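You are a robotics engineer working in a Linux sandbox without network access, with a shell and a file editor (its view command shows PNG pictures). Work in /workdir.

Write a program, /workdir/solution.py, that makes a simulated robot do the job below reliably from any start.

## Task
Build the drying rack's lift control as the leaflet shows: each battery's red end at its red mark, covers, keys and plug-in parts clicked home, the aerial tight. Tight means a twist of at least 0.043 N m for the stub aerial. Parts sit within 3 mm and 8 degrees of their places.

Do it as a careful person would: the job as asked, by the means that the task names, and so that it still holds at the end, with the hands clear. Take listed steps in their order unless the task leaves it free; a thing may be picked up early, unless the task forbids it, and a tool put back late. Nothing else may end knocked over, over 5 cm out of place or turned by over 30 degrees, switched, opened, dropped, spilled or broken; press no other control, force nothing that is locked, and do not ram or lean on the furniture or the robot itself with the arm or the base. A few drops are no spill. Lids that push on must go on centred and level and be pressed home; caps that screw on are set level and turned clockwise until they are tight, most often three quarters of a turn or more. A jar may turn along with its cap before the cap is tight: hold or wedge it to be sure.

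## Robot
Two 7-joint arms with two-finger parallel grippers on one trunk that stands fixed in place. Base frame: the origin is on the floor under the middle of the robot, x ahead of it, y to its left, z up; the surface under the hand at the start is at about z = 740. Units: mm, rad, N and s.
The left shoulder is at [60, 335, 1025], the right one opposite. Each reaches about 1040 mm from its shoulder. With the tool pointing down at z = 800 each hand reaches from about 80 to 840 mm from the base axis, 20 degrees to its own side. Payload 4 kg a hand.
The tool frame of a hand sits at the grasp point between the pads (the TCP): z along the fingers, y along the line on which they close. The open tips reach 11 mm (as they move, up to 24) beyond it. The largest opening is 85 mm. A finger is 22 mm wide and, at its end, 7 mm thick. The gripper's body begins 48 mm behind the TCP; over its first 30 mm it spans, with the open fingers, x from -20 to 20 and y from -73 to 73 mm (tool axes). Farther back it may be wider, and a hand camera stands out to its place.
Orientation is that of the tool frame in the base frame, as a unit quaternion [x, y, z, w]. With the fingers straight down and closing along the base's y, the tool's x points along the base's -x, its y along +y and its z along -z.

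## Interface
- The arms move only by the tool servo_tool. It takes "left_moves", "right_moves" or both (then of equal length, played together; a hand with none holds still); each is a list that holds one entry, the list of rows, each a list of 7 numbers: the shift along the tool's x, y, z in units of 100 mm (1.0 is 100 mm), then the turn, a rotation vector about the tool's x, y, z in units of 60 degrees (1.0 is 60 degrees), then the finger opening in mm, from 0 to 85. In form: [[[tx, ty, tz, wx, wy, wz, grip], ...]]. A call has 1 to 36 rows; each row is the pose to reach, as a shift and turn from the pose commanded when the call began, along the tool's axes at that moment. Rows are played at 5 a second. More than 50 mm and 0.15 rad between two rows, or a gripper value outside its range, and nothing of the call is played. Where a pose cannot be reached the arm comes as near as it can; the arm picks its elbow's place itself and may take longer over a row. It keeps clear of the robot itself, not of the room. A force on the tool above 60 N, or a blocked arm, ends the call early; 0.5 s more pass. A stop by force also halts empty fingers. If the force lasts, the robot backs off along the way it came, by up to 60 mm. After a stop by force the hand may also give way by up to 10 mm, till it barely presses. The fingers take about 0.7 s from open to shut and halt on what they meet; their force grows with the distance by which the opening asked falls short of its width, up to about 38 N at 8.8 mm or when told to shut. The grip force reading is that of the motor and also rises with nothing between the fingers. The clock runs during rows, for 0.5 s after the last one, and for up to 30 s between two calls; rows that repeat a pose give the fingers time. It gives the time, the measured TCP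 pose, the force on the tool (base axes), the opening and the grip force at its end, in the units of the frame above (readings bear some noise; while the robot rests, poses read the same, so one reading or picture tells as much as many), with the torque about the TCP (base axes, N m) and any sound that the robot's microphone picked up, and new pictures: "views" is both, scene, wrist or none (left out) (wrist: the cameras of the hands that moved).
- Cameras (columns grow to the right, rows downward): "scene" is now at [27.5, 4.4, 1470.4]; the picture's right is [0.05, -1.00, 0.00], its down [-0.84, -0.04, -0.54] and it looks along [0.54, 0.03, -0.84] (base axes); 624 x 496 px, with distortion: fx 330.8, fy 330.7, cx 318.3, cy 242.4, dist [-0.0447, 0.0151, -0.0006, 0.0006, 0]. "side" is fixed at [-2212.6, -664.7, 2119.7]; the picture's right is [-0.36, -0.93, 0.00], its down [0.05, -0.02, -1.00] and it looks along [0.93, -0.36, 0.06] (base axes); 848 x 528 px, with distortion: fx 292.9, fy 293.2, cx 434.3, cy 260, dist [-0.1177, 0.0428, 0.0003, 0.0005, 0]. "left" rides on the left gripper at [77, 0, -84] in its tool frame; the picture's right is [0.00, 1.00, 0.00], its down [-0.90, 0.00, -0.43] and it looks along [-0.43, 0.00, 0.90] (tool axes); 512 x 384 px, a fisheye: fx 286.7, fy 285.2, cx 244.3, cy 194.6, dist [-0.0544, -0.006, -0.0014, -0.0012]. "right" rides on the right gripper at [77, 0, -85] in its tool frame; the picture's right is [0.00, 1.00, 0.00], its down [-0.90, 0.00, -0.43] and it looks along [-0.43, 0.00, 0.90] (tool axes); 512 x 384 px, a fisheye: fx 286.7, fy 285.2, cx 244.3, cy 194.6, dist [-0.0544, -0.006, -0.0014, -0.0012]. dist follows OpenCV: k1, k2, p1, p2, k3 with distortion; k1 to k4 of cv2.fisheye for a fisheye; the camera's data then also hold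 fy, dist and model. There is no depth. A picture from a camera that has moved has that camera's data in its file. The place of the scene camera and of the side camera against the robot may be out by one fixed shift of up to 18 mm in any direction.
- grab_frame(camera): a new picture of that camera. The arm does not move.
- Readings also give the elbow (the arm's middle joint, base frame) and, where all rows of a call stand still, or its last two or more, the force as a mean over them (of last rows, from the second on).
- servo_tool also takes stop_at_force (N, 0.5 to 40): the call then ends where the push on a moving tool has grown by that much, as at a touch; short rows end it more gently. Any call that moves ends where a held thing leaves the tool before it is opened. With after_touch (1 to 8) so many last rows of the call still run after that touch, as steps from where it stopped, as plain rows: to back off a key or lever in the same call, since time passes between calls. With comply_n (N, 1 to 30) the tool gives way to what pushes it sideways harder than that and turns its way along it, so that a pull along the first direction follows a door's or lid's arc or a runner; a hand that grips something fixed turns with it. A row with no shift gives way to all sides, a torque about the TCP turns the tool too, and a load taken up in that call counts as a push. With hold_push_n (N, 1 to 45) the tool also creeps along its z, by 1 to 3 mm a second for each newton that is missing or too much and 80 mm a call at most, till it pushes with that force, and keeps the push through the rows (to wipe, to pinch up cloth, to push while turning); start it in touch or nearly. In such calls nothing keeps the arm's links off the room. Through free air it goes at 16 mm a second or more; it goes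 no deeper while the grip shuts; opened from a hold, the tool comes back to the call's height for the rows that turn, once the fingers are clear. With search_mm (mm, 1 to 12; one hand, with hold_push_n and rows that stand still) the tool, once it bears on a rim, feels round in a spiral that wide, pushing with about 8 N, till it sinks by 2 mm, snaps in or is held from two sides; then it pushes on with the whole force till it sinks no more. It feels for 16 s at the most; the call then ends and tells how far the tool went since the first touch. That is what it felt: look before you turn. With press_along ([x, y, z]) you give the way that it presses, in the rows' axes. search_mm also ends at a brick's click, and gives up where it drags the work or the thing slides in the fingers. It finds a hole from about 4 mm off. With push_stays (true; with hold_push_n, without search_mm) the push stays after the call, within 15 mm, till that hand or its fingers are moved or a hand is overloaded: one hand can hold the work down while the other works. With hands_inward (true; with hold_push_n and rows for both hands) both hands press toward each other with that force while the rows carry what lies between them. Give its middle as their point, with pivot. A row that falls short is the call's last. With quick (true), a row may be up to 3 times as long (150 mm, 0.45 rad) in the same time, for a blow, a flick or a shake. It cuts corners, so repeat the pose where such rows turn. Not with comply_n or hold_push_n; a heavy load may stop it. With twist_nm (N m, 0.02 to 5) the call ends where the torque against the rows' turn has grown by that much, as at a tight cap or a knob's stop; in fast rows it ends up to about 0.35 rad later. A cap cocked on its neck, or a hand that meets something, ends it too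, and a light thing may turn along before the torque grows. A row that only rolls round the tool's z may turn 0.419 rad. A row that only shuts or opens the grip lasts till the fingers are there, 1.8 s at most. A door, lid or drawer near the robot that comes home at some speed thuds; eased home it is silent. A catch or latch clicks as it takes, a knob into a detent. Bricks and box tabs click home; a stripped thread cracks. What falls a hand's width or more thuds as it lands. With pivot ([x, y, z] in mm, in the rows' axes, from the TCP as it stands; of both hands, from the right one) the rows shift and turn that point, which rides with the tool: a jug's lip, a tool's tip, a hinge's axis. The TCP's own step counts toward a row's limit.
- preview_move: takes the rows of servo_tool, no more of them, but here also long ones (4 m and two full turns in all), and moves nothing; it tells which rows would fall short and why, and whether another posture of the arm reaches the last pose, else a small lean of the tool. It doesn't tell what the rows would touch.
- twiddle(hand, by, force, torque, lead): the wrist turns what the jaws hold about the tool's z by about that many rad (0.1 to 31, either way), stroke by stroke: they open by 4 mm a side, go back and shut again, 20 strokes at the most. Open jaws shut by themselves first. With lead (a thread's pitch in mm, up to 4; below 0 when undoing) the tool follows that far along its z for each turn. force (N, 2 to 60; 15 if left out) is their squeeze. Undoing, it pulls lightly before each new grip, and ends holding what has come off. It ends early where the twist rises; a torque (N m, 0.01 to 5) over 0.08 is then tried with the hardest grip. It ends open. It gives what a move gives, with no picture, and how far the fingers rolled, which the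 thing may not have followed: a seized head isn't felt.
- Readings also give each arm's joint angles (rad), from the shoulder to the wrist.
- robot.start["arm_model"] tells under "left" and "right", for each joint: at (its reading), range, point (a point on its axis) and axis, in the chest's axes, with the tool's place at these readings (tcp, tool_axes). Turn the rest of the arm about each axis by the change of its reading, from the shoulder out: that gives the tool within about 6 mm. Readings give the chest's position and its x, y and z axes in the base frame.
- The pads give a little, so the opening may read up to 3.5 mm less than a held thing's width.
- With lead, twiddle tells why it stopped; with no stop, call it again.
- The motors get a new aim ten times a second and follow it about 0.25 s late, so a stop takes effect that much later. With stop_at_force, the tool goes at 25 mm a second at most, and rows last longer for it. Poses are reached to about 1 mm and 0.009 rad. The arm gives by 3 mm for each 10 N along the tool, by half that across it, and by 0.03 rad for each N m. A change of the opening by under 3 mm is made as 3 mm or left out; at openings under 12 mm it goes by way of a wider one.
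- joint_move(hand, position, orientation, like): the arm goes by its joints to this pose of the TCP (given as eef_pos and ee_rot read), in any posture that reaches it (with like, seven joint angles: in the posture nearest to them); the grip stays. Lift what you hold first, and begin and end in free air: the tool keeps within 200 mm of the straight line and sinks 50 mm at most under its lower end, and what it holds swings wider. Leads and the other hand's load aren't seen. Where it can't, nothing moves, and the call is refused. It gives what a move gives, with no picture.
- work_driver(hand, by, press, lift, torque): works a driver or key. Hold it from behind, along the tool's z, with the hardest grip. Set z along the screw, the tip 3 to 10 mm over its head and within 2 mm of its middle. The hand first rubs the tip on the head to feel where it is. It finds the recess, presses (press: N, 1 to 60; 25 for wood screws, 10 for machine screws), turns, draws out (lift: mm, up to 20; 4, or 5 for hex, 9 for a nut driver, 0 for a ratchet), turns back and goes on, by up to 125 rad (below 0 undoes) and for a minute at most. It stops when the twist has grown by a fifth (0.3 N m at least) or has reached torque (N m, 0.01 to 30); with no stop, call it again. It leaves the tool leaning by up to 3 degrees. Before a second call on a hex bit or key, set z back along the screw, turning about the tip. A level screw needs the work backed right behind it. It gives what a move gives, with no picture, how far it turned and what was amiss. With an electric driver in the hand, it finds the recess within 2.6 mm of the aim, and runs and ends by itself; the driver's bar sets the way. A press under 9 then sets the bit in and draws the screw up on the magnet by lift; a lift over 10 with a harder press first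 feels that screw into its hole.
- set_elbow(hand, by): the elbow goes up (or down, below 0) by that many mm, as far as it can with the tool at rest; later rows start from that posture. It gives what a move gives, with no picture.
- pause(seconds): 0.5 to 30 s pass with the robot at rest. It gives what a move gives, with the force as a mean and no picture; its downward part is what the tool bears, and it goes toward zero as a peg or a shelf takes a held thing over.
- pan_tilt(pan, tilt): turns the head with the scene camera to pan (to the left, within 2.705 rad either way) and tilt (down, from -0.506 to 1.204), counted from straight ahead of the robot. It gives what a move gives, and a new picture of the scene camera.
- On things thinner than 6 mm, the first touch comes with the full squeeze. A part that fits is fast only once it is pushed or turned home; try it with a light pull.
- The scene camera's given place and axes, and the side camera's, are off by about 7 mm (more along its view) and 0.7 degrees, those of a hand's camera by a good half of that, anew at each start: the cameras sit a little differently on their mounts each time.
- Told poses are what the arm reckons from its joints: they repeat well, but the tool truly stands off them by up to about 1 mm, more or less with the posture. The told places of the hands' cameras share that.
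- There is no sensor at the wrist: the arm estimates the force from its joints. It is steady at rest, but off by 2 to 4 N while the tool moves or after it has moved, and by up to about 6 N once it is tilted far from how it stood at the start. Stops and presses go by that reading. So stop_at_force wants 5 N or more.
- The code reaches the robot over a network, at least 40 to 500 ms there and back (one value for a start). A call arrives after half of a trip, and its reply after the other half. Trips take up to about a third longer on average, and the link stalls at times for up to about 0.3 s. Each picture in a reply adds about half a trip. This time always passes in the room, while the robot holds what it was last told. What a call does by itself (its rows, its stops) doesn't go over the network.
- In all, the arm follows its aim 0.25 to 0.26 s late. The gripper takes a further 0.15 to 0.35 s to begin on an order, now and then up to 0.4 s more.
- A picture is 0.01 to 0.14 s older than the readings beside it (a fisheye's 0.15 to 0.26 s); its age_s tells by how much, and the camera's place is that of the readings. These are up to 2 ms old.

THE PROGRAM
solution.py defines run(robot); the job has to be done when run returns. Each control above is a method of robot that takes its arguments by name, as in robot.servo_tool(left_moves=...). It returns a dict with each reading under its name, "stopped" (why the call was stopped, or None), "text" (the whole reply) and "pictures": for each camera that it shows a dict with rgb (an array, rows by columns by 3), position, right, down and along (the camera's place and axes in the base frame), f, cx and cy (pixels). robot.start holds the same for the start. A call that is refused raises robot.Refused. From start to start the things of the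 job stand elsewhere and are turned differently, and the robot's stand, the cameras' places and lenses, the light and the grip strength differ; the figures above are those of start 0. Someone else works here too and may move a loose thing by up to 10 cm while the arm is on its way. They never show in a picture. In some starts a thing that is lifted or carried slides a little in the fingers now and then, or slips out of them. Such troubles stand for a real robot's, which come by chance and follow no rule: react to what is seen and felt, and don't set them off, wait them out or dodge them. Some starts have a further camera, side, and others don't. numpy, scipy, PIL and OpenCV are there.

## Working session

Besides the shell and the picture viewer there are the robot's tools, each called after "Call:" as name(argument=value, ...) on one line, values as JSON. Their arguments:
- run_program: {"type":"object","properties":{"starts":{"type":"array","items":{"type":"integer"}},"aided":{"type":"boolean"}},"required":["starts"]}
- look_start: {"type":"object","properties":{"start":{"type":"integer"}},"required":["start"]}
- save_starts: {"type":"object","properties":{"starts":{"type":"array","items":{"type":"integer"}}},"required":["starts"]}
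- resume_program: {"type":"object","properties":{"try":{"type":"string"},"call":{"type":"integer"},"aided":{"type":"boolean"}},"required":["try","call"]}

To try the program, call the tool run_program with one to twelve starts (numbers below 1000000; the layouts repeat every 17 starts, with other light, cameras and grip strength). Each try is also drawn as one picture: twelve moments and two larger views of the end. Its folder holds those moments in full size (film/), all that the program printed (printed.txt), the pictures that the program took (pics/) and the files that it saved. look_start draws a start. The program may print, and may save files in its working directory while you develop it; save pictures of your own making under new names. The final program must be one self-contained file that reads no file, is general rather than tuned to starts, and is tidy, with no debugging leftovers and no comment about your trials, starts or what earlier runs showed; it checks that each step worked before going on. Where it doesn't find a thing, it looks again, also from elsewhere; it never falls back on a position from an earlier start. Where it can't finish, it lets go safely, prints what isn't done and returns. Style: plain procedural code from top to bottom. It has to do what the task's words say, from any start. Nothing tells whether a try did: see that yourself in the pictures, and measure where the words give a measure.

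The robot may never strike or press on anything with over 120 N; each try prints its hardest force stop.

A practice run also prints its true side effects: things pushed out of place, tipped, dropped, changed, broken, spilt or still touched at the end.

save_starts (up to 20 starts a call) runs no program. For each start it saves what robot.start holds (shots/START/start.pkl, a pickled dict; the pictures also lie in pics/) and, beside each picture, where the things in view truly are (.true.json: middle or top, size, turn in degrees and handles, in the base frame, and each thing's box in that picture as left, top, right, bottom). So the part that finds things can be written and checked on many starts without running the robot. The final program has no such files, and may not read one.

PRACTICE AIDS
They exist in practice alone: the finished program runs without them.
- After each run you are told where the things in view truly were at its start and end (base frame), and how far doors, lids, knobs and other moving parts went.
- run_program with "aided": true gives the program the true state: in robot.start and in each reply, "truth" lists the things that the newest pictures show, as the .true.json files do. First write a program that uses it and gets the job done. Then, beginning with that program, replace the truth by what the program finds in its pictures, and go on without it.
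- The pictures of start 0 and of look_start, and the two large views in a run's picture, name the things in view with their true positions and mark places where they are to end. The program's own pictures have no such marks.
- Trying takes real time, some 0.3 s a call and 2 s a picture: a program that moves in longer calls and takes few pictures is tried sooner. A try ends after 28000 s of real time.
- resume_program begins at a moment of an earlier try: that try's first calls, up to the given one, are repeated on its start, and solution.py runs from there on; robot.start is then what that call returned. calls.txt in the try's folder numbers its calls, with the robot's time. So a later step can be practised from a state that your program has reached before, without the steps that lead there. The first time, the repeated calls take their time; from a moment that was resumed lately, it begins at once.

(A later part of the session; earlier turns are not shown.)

Call:
run_program(starts=[135,136,137,138,139,140,141,142,143,144,145,146])

```text
start 135: the program ran to its end; ended at 1497 s after 650 calls; force stops 0; side effects: none; picture: runs/051_start135/film.png
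truly, at the start (base frame, mm): control back shell middle [584.0, 54.0, 748.0], turned -47.0 degrees; battery middle [504.0, 172.0, 747.0], turned 41.0 degrees; battery middle [479.0, 258.0, 751.0], turned -50.0 degrees; circuit board middle [379.0, 74.0, 753.0], turned 76.0 degrees; radio module middle [546.0, 208.0, 745.0], turned -63.0 degrees; buzzer middle [315.0, 146.0, 745.0], turned 10.0 degrees; control face plate middle [516.0, -59.0, 749.0], turned -42.0 degrees; battery cover middle [763.0, -70.0, 749.0], turned -34.0 degrees; dimmer wheel middle [733.0, -323.0, 747.0], turned -8.0 degrees; stub aerial middle [681.0, -37.0, 748.0], turned -173.0 degrees; green key cap middle [633.0, -165.0, 748.0], turned 130.0 degrees; red key cap middle [611.0, 119.0, 748.0], turned -139.0 degrees; blue key cap middle [575.0, -34.0, 748.0], turned 127.0 degrees; yellow key cap middle [575.0, -145.0, 748.0], turned -95.0 degrees; control leaflet middle [717.0, 171.0, 887.0], turned -46.0 degrees; battery rest middle [462.0, 243.0, 743.0], turned -50.0 degrees
truly, at the end (base frame, mm): control back shell middle [587.0, 52.0, 748.0], turned -49.0 degrees; circuit board middle [611.0, 26.0, 763.0], turned -49.0 degrees; control face plate middle [610.0, 26.0, 759.0], turned -49.0 degrees; battery cover middle [544.0, 101.0, 759.0], turned -49.0 degrees; dimmer wheel middle [651.0, -1.0, 776.0], turned 106.0 degrees; stub aerial middle [594.0, 64.0, 792.0], turned -61.0 degrees; green key cap middle [578.0, 45.0, 769.0], turned -49.0 degrees; red key cap middle [594.0, 27.0, 769.0], turned -49.0 degrees; blue key cap middle [610.0, 9.0, 769.0], turned -139.0 degrees; yellow key cap middle [626.0, -9.0, 769.0], turned 41.0 degrees; battery rest middle [462.0, 243.0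, 743.0], turned -50.0 degrees; board rest middle [414.0, 145.0, 744.0], turned -45.0 degrees; control leaflet middle [717.0, 171.0, 887.0], turned -46.0 degrees
The lift control is built.

start 136: the program ran to its end; ended at 1600 s after 673 calls; force stops 0; side effects: none; picture: runs/051_start136/film.png
truly, at the start (base frame, mm): control back shell middle [583.0, 55.0, 748.0], turned -52.0 degrees; battery middle [371.0, 180.0, 747.0], turned 112.0 degrees; battery middle [501.0, 151.0, 747.0], turned 48.0 degrees; circuit board middle [327.0, 49.0, 753.0], turned -59.0 degrees; radio module middle [442.0, -130.0, 745.0], turned -6.0 degrees; buzzer middle [385.0, -53.0, 745.0], turned 7.0 degrees; control face plate middle [486.0, -63.0, 749.0], turned -39.0 degrees; battery cover middle [743.0, -134.0, 749.0], turned 75.0 degrees; dimmer wheel middle [598.0, -154.0, 747.0], turned 104.0 degrees; stub aerial middle [642.0, -104.0, 748.0], turned 97.0 degrees; green key cap middle [455.0, 63.0, 748.0], turned 70.0 degrees; red key cap middle [715.0, -35.0, 748.0], turned 31.0 degrees; blue key cap middle [541.0, -172.0, 748.0], turned -97.0 degrees; yellow key cap middle [564.0, -251.0, 748.0], turned -38.0 degrees; control leaflet middle [678.0, 140.0, 887.0], turned -45.0 degrees; battery rest middle [444.0, 189.0, 743.0], turned -45.0 degrees
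truly, at the end (base frame, mm): control back shell middle [591.0, 62.0, 748.0], turned -56.0 degrees; circuit board middle [610.0, 33.0, 763.0], turned -56.0 degrees; control face plate middle [610.0, 33.0, 759.0], turned -56.0 degrees; battery cover middle [554.0, 116.0, 759.0], turned 124.0 degrees; dimmer wheel middle [646.0, 1.0, 776.0], turned 170.0 degrees; stub aerial middle [598.0, 73.0, 792.0], turned 11.0 degrees; green key cap middle [580.0, 57.0, 769.0], turned -57.0 degrees; red key cap middle [594.0, 37.0, 769.0], turned 33.0 degrees; blue key cap middle [607.0, 17.0, 769.0], turned -146.0 degrees; yellow key cap middle [620.0, -3.0, 769.0], turned -57.0 degrees; battery rest middle [444.0, 189.0, 743.0], turned -45.0 degrees; board rest middle [377.0, 108.0, 744.0], turned -42.0 degrees; control leaflet middle [678.0, 140.0, 887.0], turned -45.0 degrees; large gear middle [732.0, -265.0, 744.0], turned -45.0 degrees; guide roller middle [757.0, -368.0, 753.0], turned -45.0 degrees
The lift control is built.

start 137: the program ran to its end; ended at 1562 s after 700 calls; force stops 1, the hardest at 60 N; side effects: none; picture: runs/051_start137/film.png
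truly, at the start (base frame, mm): control back shell middle [527.0, 60.0, 748.0], turned -45.0 degrees; battery middle [337.0, 222.0, 747.0], turned 38.0 degrees; battery middle [470.0, 192.0, 747.0], turned -147.0 degrees; circuit board middle [281.0, 107.0, 753.0], turned -151.0 degrees; radio module middle [476.0, -4.0, 745.0], turned -79.0 degrees; buzzer middle [432.0, 160.0, 745.0], turned -48.0 degrees; control face plate middle [527.0, -127.0, 749.0], turned -56.0 degrees; battery cover middle [667.0, -123.0, 749.0], turned -36.0 degrees; dimmer wheel middle [601.0, 77.0, 747.0], turned -34.0 degrees; stub aerial middle [650.0, -19.0, 748.0], turned 46.0 degrees; green key cap middle [407.0, 61.0, 748.0], turned -160.0 degrees; red key cap middle [694.0, -47.0, 748.0], turned 167.0 degrees; blue key cap middle [799.0, -67.0, 748.0], turned 127.0 degrees; yellow key cap middle [612.0, -240.0, 748.0], turned 3.0 degrees; control leaflet middle [642.0, 176.0, 887.0], turned -45.0 degrees; battery rest middle [408.0, 225.0, 743.0], turned -45.0 degrees
truly, at the end (base frame, mm): control back shell middle [530.0, 59.0, 748.0], turned -48.0 degrees; control face plate middle [554.0, 33.0, 759.0], turned -48.0 degrees; battery cover middle [486.0, 107.0, 759.0], turned -48.0 degrees; dimmer wheel middle [594.0, 6.0, 776.0], turned 40.0 degrees; stub aerial middle [536.0, 71.0, 792.0], turned -169.0 degrees; green key cap middle [521.0, 52.0, 769.0], turned -138.0 degrees; red key cap middle [537.0, 34.0, 769.0], turned -138.0 degrees; blue key cap middle [553.0, 16.0, 769.0], turned 132.0 degrees; yellow key cap middle [569.0, -2.0, 769.0], turned -138.0 degrees; battery rest middle [408.0, 225.0, 743.0], turned -45.0 degrees; board rest middle [343.0, 145.0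, 744.0], turned -45.0 degrees; control leaflet middle [642.0, 176.0, 887.0], turned -45.0 degrees; large gear middle [696.0, -230.0, 744.0], turned -45.0 degrees; guide roller middle [721.0, -332.0, 753.0], turned -45.0 degrees
The lift control is built.

start 138: the program ran to its end; ended at 1706 s after 740 calls; force stops 0; side effects: none; picture: runs/051_start138/film.png
truly, at the start (base frame, mm): control back shell middle [535.0, -33.0, 748.0], turned -47.0 degrees; battery middle [381.0, 192.0, 747.0], turned 88.0 degrees; battery middle [513.0, 86.0, 747.0], turned -31.0 degrees; circuit board middle [365.0, -42.0, 753.0], turned -118.0 degrees; radio module middle [226.0, 34.0, 745.0], turned -9.0 degrees; buzzer middle [289.0, 120.0, 745.0], turned -54.0 degrees; control face plate middle [459.0, -147.0, 749.0], turned 170.0 degrees; battery cover middle [700.0, -112.0, 749.0], turned -49.0 degrees; dimmer wheel middle [624.0, -332.0, 747.0], turned -146.0 degrees; stub aerial middle [677.0, -185.0, 748.0], turned 107.0 degrees; green key cap middle [616.0, -6.0, 748.0], turned 53.0 degrees; red key cap middle [838.0, -79.0, 748.0], turned -158.0 degrees; blue key cap middle [460.0, 84.0, 748.0], turned -130.0 degrees; yellow key cap middle [618.0, -197.0, 748.0], turned -9.0 degrees; control leaflet middle [618.0, 131.0, 887.0], turned -45.0 degrees; large gear middle [697.0, -301.0, 744.0], turned -45.0 degrees
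truly, at the end (base frame, mm): control back shell middle [536.0, -34.0, 748.0], turned -49.0 degrees; circuit board middle [560.0, -60.0, 763.0], turned -49.0 degrees; control face plate middle [559.0, -60.0, 759.0], turned -49.0 degrees; battery cover middle [493.0, 16.0, 759.0], turned 131.0 degrees; stub aerial middle [543.0, -22.0, 792.0], turned 26.0 degrees; green key cap middle [527.0, -40.0, 769.0], turned -49.0 degrees; red key cap middle [543.0, -59.0, 769.0], turned -139.0 degrees; blue key cap middle [559.0, -77.0, 769.0], turned -49.0 degrees; yellow key cap middle [575.0, -95.0, 769.0], turned -139.0 degrees; battery rest middle [408.0, 154.0, 743.0], turned -45.0 degrees; board rest middle [343.0, 74.0, 744.0], turned -45.0 degrees; control leaflet middle [618.0, 131.0, 887.0], turned -45.0 degrees; large gear middle [697.0, -301.0, 744.0], turned -45.0 degrees
Trying again, as the fingers missed the cover.
The lift control is built.

start 139: the program ran to its end; ended at 1519 s after 574 calls; force stops 0; side effects: none; picture: runs/051_start139/film.png
truly, at the start (base frame, mm): control back shell middle [515.0, 20.0, 748.0], turned -90.0 degrees; battery middle [513.0, 228.0, 751.0], turned -101.0 degrees; battery middle [570.0, 246.0, 751.0], turned -143.0 degrees; circuit board middle [376.0, 228.0, 758.0], turned 52.0 degrees; radio module middle [439.0, 86.0, 745.0], turned -160.0 degrees; buzzer middle [364.0, 173.0, 745.0], turned 93.0 degrees; control face plate middle [376.0, -86.0, 749.0], turned -67.0 degrees; battery cover middle [548.0, -156.0, 749.0], turned 96.0 degrees; dimmer wheel middle [445.0, 135.0, 747.0], turned -156.0 degrees; stub aerial middle [499.0, -234.0, 748.0], turned -27.0 degrees; green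 key cap middle [573.0, -84.0, 748.0], turned 169.0 degrees; red key cap middle [456.0, -107.0, 748.0], turned -64.0 degrees; blue key cap middle [584.0, 165.0, 748.0], turned -105.0 degrees; yellow key cap middle [353.0, -216.0, 748.0], turned -63.0 degrees; battery rest middle [535.0, 223.0, 743.0], turned -101.0 degrees; board rest middle [445.0, 210.0, 744.0], turned -90.0 degrees
truly, at the end (base frame, mm): control back shell middle [524.0, 19.0, 748.0], turned -91.0 degrees; circuit board middle [523.0, -16.0, 763.0], turned -91.0 degrees; control face plate middle [523.0, -16.0, 759.0], turned -91.0 degrees; battery cover middle [525.0, 84.0, 759.0], turned 90.0 degrees; dimmer wheel middle [535.0, -63.0, 776.0], turned 72.0 degrees; stub aerial middle [536.0, 24.0, 792.0], turned -51.0 degrees; green key cap middle [512.0, 20.0, 769.0], turned 180.0 degrees; red key cap middle [512.0, -4.0, 769.0], turned 89.0 degrees; blue key cap middle [511.0, -28.0, 769.0], turned -91.0 degrees; yellow key cap middle [511.0, -52.0, 769.0], turned 89.0 degrees; guide roller middle [375.0, -395.0, 753.0], turned -90.0 degrees; large gear middle [430.0, -305.0, 744.0], turned -90.0 degrees; thrust bush middle [450.0, -390.0, 744.0], turned -90.0 degrees; board rest middle [445.0, 210.0, 744.0], turned -90.0 degrees; cable drum middle [535.0, -305.0, 757.0], turned -90.0 degrees; pinion shaft middle [540.0, -390.0, 781.0], turned -90.0 degrees
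Trying again, as the buzzer is not to be seen.
The lift control is built.

start 140: the program ran to its end; ended at 2309 s after 921 calls; force stops 1, the hardest at 60 N; side effects: none; picture: runs/051_start140/film.png
truly, at the start (base frame, mm): control back shell middle [616.0, 8.0, 748.0], turned -46.0 degrees; battery middle [523.0, 158.0, 751.0], turned -37.0 degrees; battery middle [550.0, 193.0, 751.0], turned -37.0 degrees; circuit board middle [418.0, 55.0, 760.0], turned -115.0 degrees; radio module middle [344.0, 109.0, 745.0], turned 22.0 degrees; buzzer middle [470.0, 198.0, 745.0], turned 57.0 degrees; control face plate middle [555.0, -97.0, 749.0], turned 119.0 degrees; battery cover middle [795.0, -163.0, 749.0], turned -156.0 degrees; dimmer wheel middle [694.0, -109.0, 747.0], turned -55.0 degrees; stub aerial middle [667.0, -180.0, 748.0], turned -80.0 degrees; green key cap middle [720.0, -218.0, 748.0], turned -113.0 degrees; red key cap middle [464.0, -22.0, 748.0], turned -122.0 degrees; blue key cap middle [503.0, -161.0, 748.0], turned 4.0 degrees; yellow key cap middle [667.0, -322.0, 748.0], turned 60.0 degrees; large gear middle [767.0, -301.0, 744.0], turned -45.0 degrees; board rest middle [414.0, 74.0, 744.0], turned -45.0 degrees
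truly, at the end (base frame, mm): control back shell middle [620.0, 7.0, 748.0], turned -55.0 degrees; control face plate middle [640.0, -21.0, 759.0], turned -55.0 degrees; battery cover middle [582.0, 61.0, 759.0], turned -55.0 degrees; dimmer wheel middle [677.0, -53.0, 776.0], turned -24.0 degrees; stub aerial middle [628.0, 19.0, 792.0], turned -32.0 degrees; green key cap middle [610.0, 2.0, 769.0], turned -145.0 degrees; red key cap middle [624.0, -18.0, 769.0], turned 34.0 degrees; blue key cap middle [638.0, -38.0, 769.0], turned 35.0 degrees; yellow key cap middle [651.0, -57.0, 769.0], turned 34.0 degrees; battery rest middle [536.0, 174.0, 743.0], turned -37.0 degrees; board rest middle [413.0, 74.0, 744.0], turned -45.0 degrees; large gear middle [767.0, -301.0, 744.0], turned -45.0 degrees
Trying again, as the board slipped out.
Trying again, as there is no room for the hands.
Trying again, as the fingers missed the board.
The lift control is built.

start 141: the program ran to its end; ended at 1322 s after 566 calls; force stops 0; side effects: none; picture: runs/051_start141/film.png
truly, at the start (base frame, mm): control back shell middle [552.0, -4.0, 748.0], turned -31.0 degrees; battery middle [378.0, 130.0, 751.0], turned -41.0 degrees; battery middle [469.0, 122.0, 747.0], turned 118.0 degrees; circuit board middle [272.0, 48.0, 758.0], turned 46.0 degrees; radio module middle [385.0, 225.0, 745.0], turned -140.0 degrees; buzzer middle [423.0, -42.0, 745.0], turned -94.0 degrees; control face plate middle [451.0, -112.0, 749.0], turned -129.0 degrees; battery cover middle [681.0, -147.0, 749.0], turned 86.0 degrees; dimmer wheel middle [549.0, -115.0, 747.0], turned 45.0 degrees; stub aerial middle [561.0, -188.0, 748.0], turned -142.0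 degrees; green key cap middle [533.0, -264.0, 748.0], turned 75.0 degrees; red key cap middle [382.0, -63.0, 748.0], turned -39.0 degrees; blue key cap middle [649.0, -229.0, 748.0], turned 147.0 degrees; yellow key cap middle [423.0, 16.0, 748.0], turned -30.0 degrees; control leaflet middle [636.0, 120.0, 887.0], turned -45.0 degrees; battery rest middle [393.0, 147.0, 743.0], turned -41.0 degrees
truly, at the end (base frame, mm): control back shell middle [558.0, -4.0, 748.0], turned -35.0 degrees; battery middle [512.0, 43.0, 755.0], turned -35.0 degrees; battery middle [497.0, 23.0, 755.0], turned 146.0 degrees; circuit board middle [586.0, -24.0, 763.0], turned -35.0 degrees; radio module middle [587.0, -9.0, 758.0], turned -34.0 degrees; buzzer middle [611.0, -26.0, 758.0], turned -143.0 degrees; control face plate middle [586.0, -24.0, 759.0], turned -35.0 degrees; battery cover middle [504.0, 33.0, 759.0], turned -35.0 degrees; dimmer wheel middle [632.0, -41.0, 776.0], turned 134.0 degrees; stub aerial middle [561.0, 9.0, 792.0], turned 174.0 degrees; green key cap middle [550.0, -13.0, 769.0], turned -125.0 degrees; blue key cap middle [590.0, -40.0, 769.0], turned 145.0 degrees; battery rest middle [393.0, 147.0, 743.0], turned -41.0 degrees; board rest middle [343.0, 74.0, 744.0], turned -45.0 degrees; control leaflet middle [636.0, 120.0, 887.0], turned -45.0 degrees
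The lift control is built.

start 142: the program ran to its end; ended at 2121 s after 930 calls; force stops 0; side effects: none; picture: runs/051_start142/film.png
truly, at the start (base frame, mm): control back shell middle [598.0, 60.0, 748.0], turned -45.0 degrees; battery middle [454.0, 218.0, 751.0], turned -46.0 degrees; battery middle [518.0, 181.0, 747.0], turned 118.0 degrees; circuit board middle [400.0, 132.0, 758.0], turned 63.0 degrees; radio module middle [327.0, 68.0, 745.0], turned -74.0 degrees; buzzer middle [580.0, 160.0, 745.0], turned 20.0 degrees; control face plate middle [503.0, 36.0, 749.0], turned -44.0 degrees; battery cover middle [706.0, -51.0, 749.0], turned 114.0 degrees; dimmer wheel middle [555.0, -56.0, 747.0], turned 165.0 degrees; stub aerial middle [655.0, -123.0, 748.0], turned 35.0 degrees; green key cap middle [456.0, -57.0, 748.0], turned -68.0 degrees; red key cap middle [671.0, -201.0, 748.0], turned 21.0 degrees; blue key cap middle [587.0, -86.0, 748.0], turned 28.0 degrees; yellow key cap middle [686.0, -261.0, 748.0], turned 28.0 degrees; battery rest middle [470.0, 234.0, 743.0], turned -46.0 degrees; board rest middle [414.0, 145.0, 744.0], turned -45.0 degrees
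truly, at the end (base frame, mm): control back shell middle [602.0, 59.0, 748.0], turned -46.0 degrees; circuit board middle [627.0, 34.0, 763.0], turned -46.0 degrees; control face plate middle [626.0, 34.0, 759.0], turned -46.0 degrees; battery cover middle [557.0, 106.0, 759.0], turned -46.0 degrees; dimmer wheel middle [668.0, 9.0, 776.0], turned -141.0 degrees; stub aerial middle [608.0, 71.0, 792.0], turned 158.0 degrees; green key cap middle [593.0, 52.0, 769.0], turned -135.0 degrees; red key cap middle [610.0, 34.0, 769.0], turned -46.0 degrees; blue key cap middle [627.0, 17.0, 769.0], turned -46.0 degrees; yellow key cap middle [644.0, 0.0, 769.0], turned 44.0 degrees; battery rest middle [469.0, 234.0, 743.0], turned -46.0 degrees; board rest middle [413.0, 147.0, 744.0], turned -44.0 degrees; control leaflet middle [710.0, 178.0, 887.0], turned -46.0 degrees
Trying again, as the fingers missed the board.
Trying again, as the red slipped out.
Trying again, as the blue slipped out.
The lift control is built.

start 143: the program ran to its end; ended at 2082 s after 825 calls; force stops 1, the hardest at 60 N; side effects: none; picture: runs/051_start143/film.png
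truly, at the start (base frame, mm): control back shell middle [584.0, 133.0, 748.0], turned 136.0 degrees; battery middle [412.0, 246.0, 747.0], turned -117.0 degrees; battery middle [490.0, 248.0, 751.0], turned -42.0 degrees; circuit board middle [388.0, 116.0, 759.0], turned 133.0 degrees; radio module middle [344.0, 47.0, 745.0], turned -111.0 degrees; buzzer middle [497.0, 36.0, 745.0], turned -63.0 degrees; control face plate middle [560.0, -37.0, 749.0], turned -57.0 degrees; battery cover middle [715.0, -45.0, 749.0], turned -142.0 degrees; dimmer wheel middle [420.0, 6.0, 747.0], turned -140.0 degrees; stub aerial middle [654.0, -177.0, 748.0], turned -110.0 degrees; green key cap middle [677.0, 10.0, 748.0], turned 168.0 degrees; red key cap middle [434.0, -45.0, 748.0], turned -73.0 degrees; blue key cap middle [620.0, -114.0, 748.0], turned -46.0 degrees; yellow key cap middle [695.0, -145.0, 748.0], turned -81.0 degrees; battery rest middle [475.0, 231.0, 743.0], turned -42.0 degrees; control leaflet middle [710.0, 169.0, 887.0], turned -44.0 degrees
truly, at the end (base frame, mm): control back shell middle [588.0, 136.0, 748.0], turned 131.0 degrees; circuit board middle [565.0, 162.0, 763.0], turned 131.0 degrees; control face plate middle [565.0, 162.0, 759.0], turned 131.0 degrees; battery cover middle [630.0, 86.0, 759.0], turned -50.0 degrees; dimmer wheel middle [525.0, 190.0, 776.0], turned 94.0 degrees; stub aerial middle [582.0, 124.0, 792.0], turned -141.0 degrees; green key cap middle [597.0, 142.0, 769.0], turned -49.0 degrees; red key cap middle [581.0, 161.0, 769.0], turned -139.0 degrees; blue key cap middle [566.0, 179.0, 769.0], turned 41.0 degrees; yellow key cap middle [550.0, 197.0, 769.0], turned -139.0 degrees; battery rest middle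 [475.0, 231.0, 743.0], turned -42.0 degrees; board rest middle [415.0, 146.0, 744.0], turned -45.0 degrees; control leaflet middle [710.0, 170.0, 887.0], turned -45.0 degrees
Trying again, as the fingers missed the blue.
The lift control is built.

start 144: the program ran to its end; ended at 2011 s after 785 calls; force stops 0; side effects: none; picture: runs/051_start144/film.png
truly, at the start (base frame, mm): control back shell middle [633.0, 25.0, 748.0], turned -45.0 degrees; battery middle [473.0, 199.0, 750.0], turned 154.0 degrees; battery middle [567.0, 178.0, 749.0], turned 145.0 degrees; circuit board middle [435.0, 4.0, 759.0], turned 135.0 degrees; radio module middle [403.0, 48.0, 745.0], turned 68.0 degrees; buzzer middle [657.0, 100.0, 745.0], turned 18.0 degrees; control face plate middle [565.0, -83.0, 749.0], turned 57.0 degrees; battery cover middle [759.0, -74.0, 749.0], turned 27.0 degrees; dimmer wheel middle [629.0, -249.0, 747.0], turned 52.0 degrees; stub aerial middle [829.0, -124.0, 748.0], turned 130.0 degrees; green key cap middle [730.0, -178.0, 748.0], turned -153.0 degrees; red key cap middle [638.0, -119.0, 748.0], turned 138.0 degrees; blue key cap middle [531.0, 5.0, 748.0], turned -17.0 degrees; yellow key cap middle [806.0, -174.0, 748.0], turned 107.0 degrees; battery rest middle [518.0, 191.0, 743.0], turned -50.0 degrees; control leaflet middle [726.0, 165.0, 887.0], turned -46.0 degrees
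truly, at the end (base frame, mm): control back shell middle [638.0, 31.0, 748.0], turned -47.0 degrees; control face plate middle [662.0, 5.0, 759.0], turned -47.0 degrees; battery cover middle [593.0, 78.0, 759.0], turned 134.0 degrees; yellow key cap middle [679.0, -29.0, 769.0], turned -137.0 degrees; battery rest middle [518.0, 191.0, 743.0], turned -49.0 degrees; board rest middle [449.0, 110.0, 744.0], turned -45.0 degrees; control leaflet middle [726.0, 165.0, 887.0], turned -46.0 degrees
Trying again, as the battery is not where it was.
Trying again, as the battery is not where it was.
Trying again, as the radio is not to be seen.
The lift control is built.

start 145: the program ran to its end; ended at 1422 s after 519 calls; force stops 0; side effects: none; picture: runs/051_start145/film.png
truly, at the start (base frame, mm): control back shell middle [633.0, 166.0, 748.0], turned -45.0 degrees; battery middle [496.0, 306.0, 751.0], turned -27.0 degrees; battery middle [516.0, 346.0, 751.0], turned -27.0 degrees; circuit board middle [385.0, 233.0, 759.0], turned -115.0 degrees; radio module middle [608.0, 282.0, 745.0], turned -33.0 degrees; buzzer middle [722.0, 185.0, 745.0], turned -68.0 degrees; control face plate middle [518.0, 102.0, 749.0], turned 119.0 degrees; battery cover middle [795.0, 67.0, 749.0], turned -136.0 degrees; dimmer wheel middle [734.0, -61.0, 747.0], turned 112.0 degrees; stub aerial middle [635.0, -18.0, 748.0], turned 110.0 degrees; green key cap middle [665.0, -105.0, 748.0], turned -65.0 degrees; red key cap middle [660.0, 234.0, 748.0], turned -44.0 degrees; blue key cap middle [747.0, -191.0, 748.0], turned 143.0 degrees; yellow key cap middle [721.0, 54.0, 748.0], turned -131.0 degrees; control leaflet middle [749.0,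 282.0, 887.0], turned -45.0 degrees; battery rest middle [506.0, 326.0, 743.0], turned -27.0 degrees
truly, at the end (base frame, mm): control back shell middle [640.0, 168.0, 748.0], turned -46.0 degrees; battery middle [605.0, 224.0, 755.0], turned -46.0 degrees; battery middle [587.0, 206.0, 755.0], turned 134.0 degrees; circuit board middle [664.0, 143.0, 763.0], turned -46.0 degrees; control face plate middle [665.0, 143.0, 759.0], turned -46.0 degrees; battery cover middle [595.0, 215.0, 759.0], turned -46.0 degrees; dimmer wheel middle [706.0, 118.0, 776.0], turned -142.0 degrees; stub aerial middle [646.0, 180.0, 792.0], turned 153.0 degrees; green key cap middle [631.0, 161.0, 769.0], turned -137.0 degrees; red key cap middle [648.0, 144.0, 769.0], turned -136.0 degrees; blue key cap middle [664.0, 126.0, 769.0], turned -136.0 degrees; yellow key cap middle [681.0, 109.0, 769.0], turned -136.0 degrees; board rest middle [442.0, 240.0, 744.0], turned -45.0 degrees; battery rest middle [506.0, 325.0, 743.0], turned -27.0 degrees; control leaflet middle [749.0, 282.0, 887.0], turned -45.0 degrees
Trying again, as the buzzer is not where it was.
The lift control is built.

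start 146: the program ran to its end; ended at 1649 s after 750 calls; force stops 0; side effects: none; picture: runs/051_start146/film.png
truly, at the start (base frame, mm): control back shell middle [627.0, 145.0, 748.0], turned -43.0 degrees; battery middle [459.0, 279.0, 750.0], turned -52.0 degrees; battery middle [463.0, 344.0, 747.0], turned 172.0 degrees; circuit board middle [411.0, 196.0, 761.0], turned 134.0 degrees; radio module middle [374.0, 135.0, 745.0], turned -88.0 degrees; buzzer middle [546.0, 246.0, 745.0], turned -121.0 degrees; control face plate middle [532.0, -4.0, 749.0], turned -40.0 degrees; battery cover middle [714.0, 5.0, 749.0], turned 67.0 degrees; dimmer wheel middle [707.0, -134.0, 747.0], turned -152.0 degrees; stub aerial middle [616.0, -118.0, 748.0], turned -153.0 degrees; green key cap middle [609.0, 52.0, 748.0], turned 160.0 degrees; red key cap middle [807.0, -14.0, 748.0], turned 74.0 degrees; blue key cap middle [670.0, -193.0, 748.0], turned -59.0 degrees; yellow key cap middle [526.0, 109.0, 748.0], turned 88.0 degrees; control leaflet middle [710.0, 243.0, 887.0], turned -44.0 degrees; battery rest middle [495.0, 270.0, 743.0], turned -48.0 degrees
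truly, at the end (base frame, mm): control back shell middle [631.0, 142.0, 748.0], turned -44.0 degrees; circuit board middle [656.0, 117.0, 763.0], turned -44.0 degrees; control face plate middle [656.0, 118.0, 759.0], turned -44.0 degrees; battery cover middle [584.0, 187.0, 759.0], turned 136.0 degrees; dimmer wheel middle [699.0, 93.0, 776.0], turned -68.0 degrees; green key cap middle [622.0, 134.0, 769.0], turned 46.0 degrees; red key cap middle [639.0, 117.0, 769.0], turned -134.0 degrees; blue key cap middle [657.0, 100.0, 769.0], turned -43.0 degrees; yellow key cap middle [674.0, 84.0, 769.0], turned 45.0 degrees; board rest middle [414.0, 216.0, 744.0], turned -45.0 degrees; battery rest middle [495.0, 270.0, 743.0], turned -48.0 degrees; control leaflet middle [710.0, 243.0, 887.0], turned -44.0 degrees
Trying again, as the blue is not where it was.
The lift control is built.
```

```bash
cd /workdir; for s in 138 141 144 146; do ls runs/051_start$s/pics/*.png | tail -6; ls runs/051_start$s/film | tail -4; done; cat dev/cat.py
```

```text
runs/051_start138/pics/773_left.png
runs/051_start138/pics/780_left.png
runs/051_start138/pics/788_right.png
runs/051_start138/pics/792_right.png
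runs/051_start138/pics/795_right.png
runs/051_start138/pics/801_right.png
08_979s.png
09_1212s.png
10_1425s.png
11_1706s.png
runs/051_start141/pics/602_right.png
runs/051_start141/pics/605_right.png
runs/051_start141/pics/607_right.png
runs/051_start141/pics/611_right.png
runs/051_start141/pics/615_right.png
runs/051_start141/pics/621_right.png
08_786s.png
09_973s.png
10_1141s.png
11_1322s.png
runs/051_start144/pics/829_right.png
runs/051_start144/pics/831_right.png
runs/051_start144/pics/833_right.png
runs/051_start144/pics/838_right.png
runs/051_start144/pics/841_right.png
runs/051_start144/pics/847_right.png
08_1164s.png
09_1442s.png
10_1689s.png
11_2011s.png
runs/051_start146/pics/786_right.png
runs/051_start146/pics/788_right.png
runs/051_start146/pics/793_left.png
runs/051_start146/pics/798_left.png
runs/051_start146/pics/802_left.png
runs/051_start146/pics/808_left.png
08_953s.png
09_1181s.png
10_1380s.png
11_1649s.png
import sys,cv2,numpy as np
# usage: cat.py width files...  -> pics/v.jpg
W=int(sys.argv[1]); rows=[[]]; w=0
for f in sys.argv[2:]:
    im=cv2.imread(f); cv2.putText(im,f.split('/')[-1][:-4],(4,14),0,.45,(0,255,255),1)
    if w+im.shape[1]>W and rows[-1]: rows.append([]); w=0
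    rows[-1].append(im); w+=im.shape[1]
out=[]
for r in rows:
    h=max(i.shape[0] for i in r); x=np.hstack([np.pad(i,((0,h-i.shape[0]),(0,0),(0,0))) for i in r]); out.append(np.pad(x,((0,0),(0,max(0,W-x.shape[1])),(0,0)))[:,:W])
cv2.imwrite('/workdir/pics/v.jpg',np.vstack(out))
```

```bash
cd /workdir; F=""; for s in 135 136 137 138 139 140 141 142 143 144 145 146; do F="$F $(ls runs/051_start$s/pics/*.png | sort -V | tail -1)"; done; python3 dev/cat.py 2048 $F
```

```text
(no output)
```

View /workdir/pics/v.jpg

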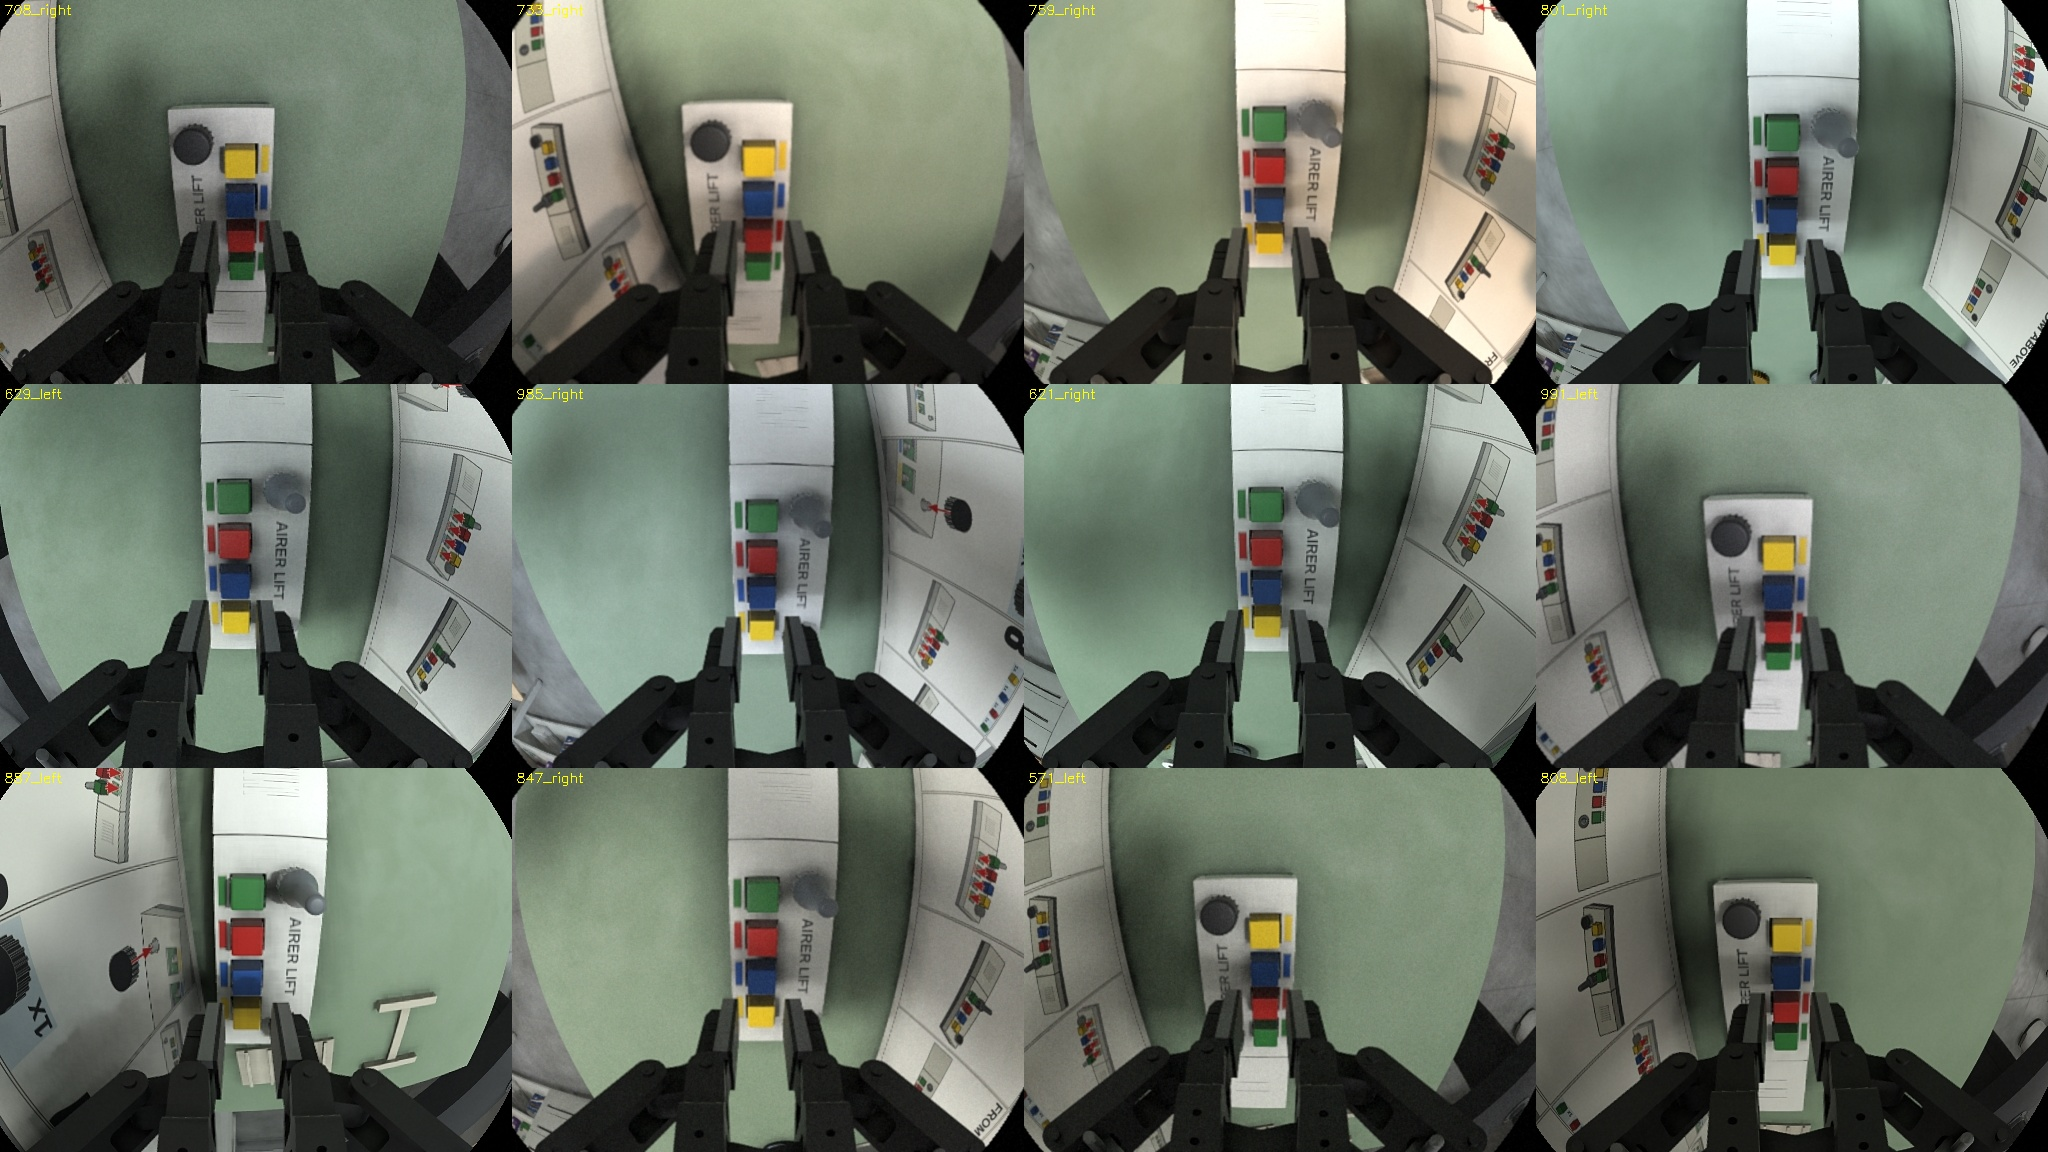

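```bash
cd /workdir; ls runs/051_start144 runs/051_start144/film; python3 -c "
import cv2
for s in (138,141,144,146):
    im=cv2.imread(f'runs/051_start{s}/film.png'); print(im.shape)
"
```

```text
runs/051_start144:
calls.txt
film
film.png
pics
printed.txt
solution.py

runs/051_start144/film:
00_0s.png
01_52s.png
02_93s.png
03_186s.png
04_296s.png
05_480s.png
06_682s.png
07_938s.png
08_1164s.png
09_1442s.png
10_1689s.png
11_2011s.png
(1000, 1280, 3)
(1000, 1280, 3)
(1000, 1280, 3)
(1000, 1280, 3)
```

View /workdir/runs/051_start144/film.png

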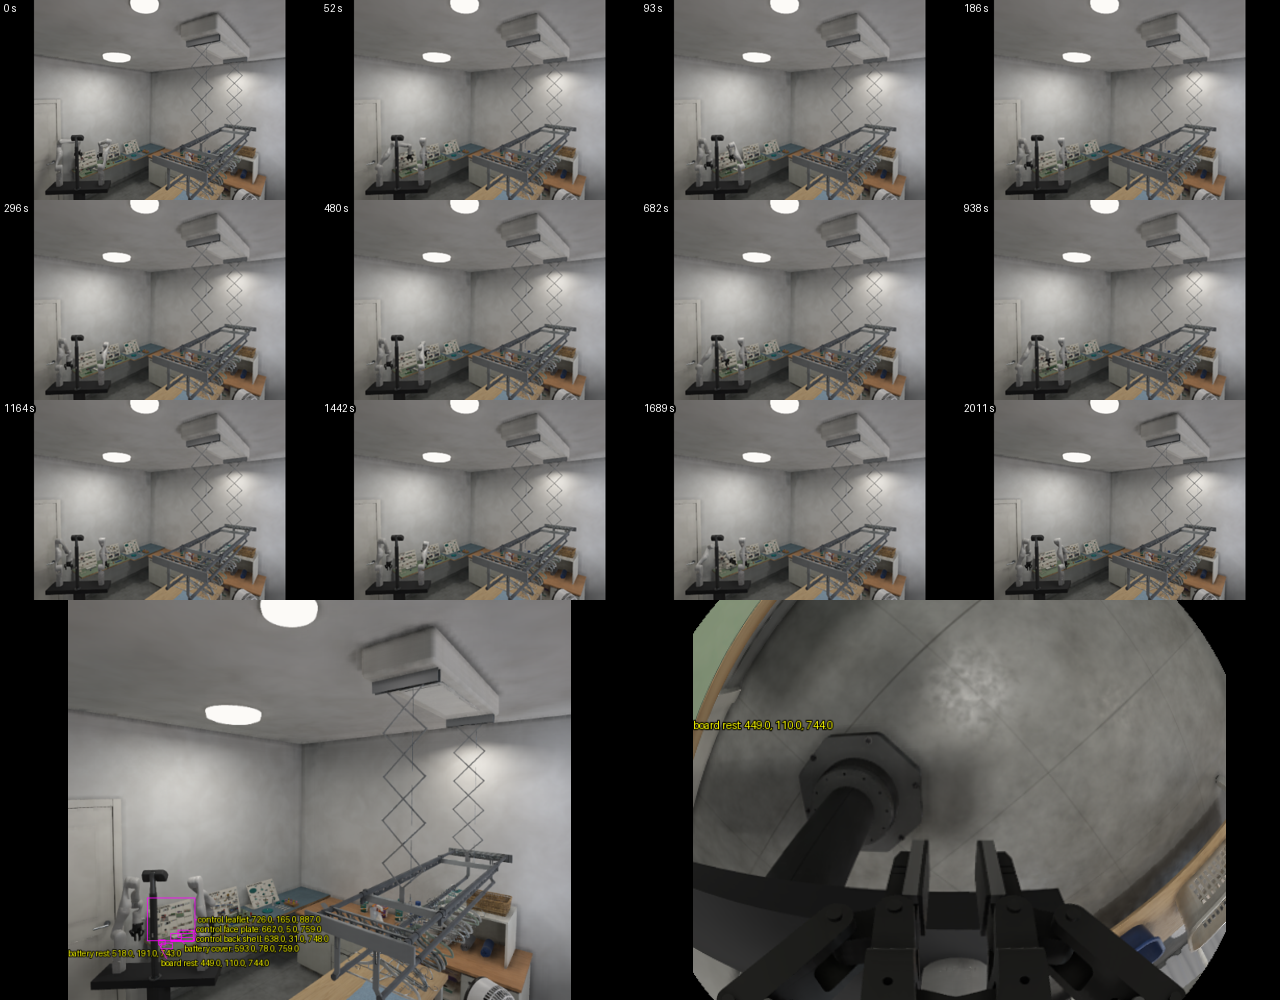

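```bash
cd /workdir; F=""; for s in 138 144 146; do F="$F $(ls runs/051_start$s/pics/*.png | sort -V | tail -9 | head -8)"; done; python3 dev/cat.py 2048 $F; python3 -c "
import cv2
im=cv2.imread('pics/v.jpg'); cv2.imwrite('pics/v.jpg',cv2.resize(im,None,fx=.8,fy=.8,interpolation=cv2.INTER_AREA))"
```

```text
(no output)
```

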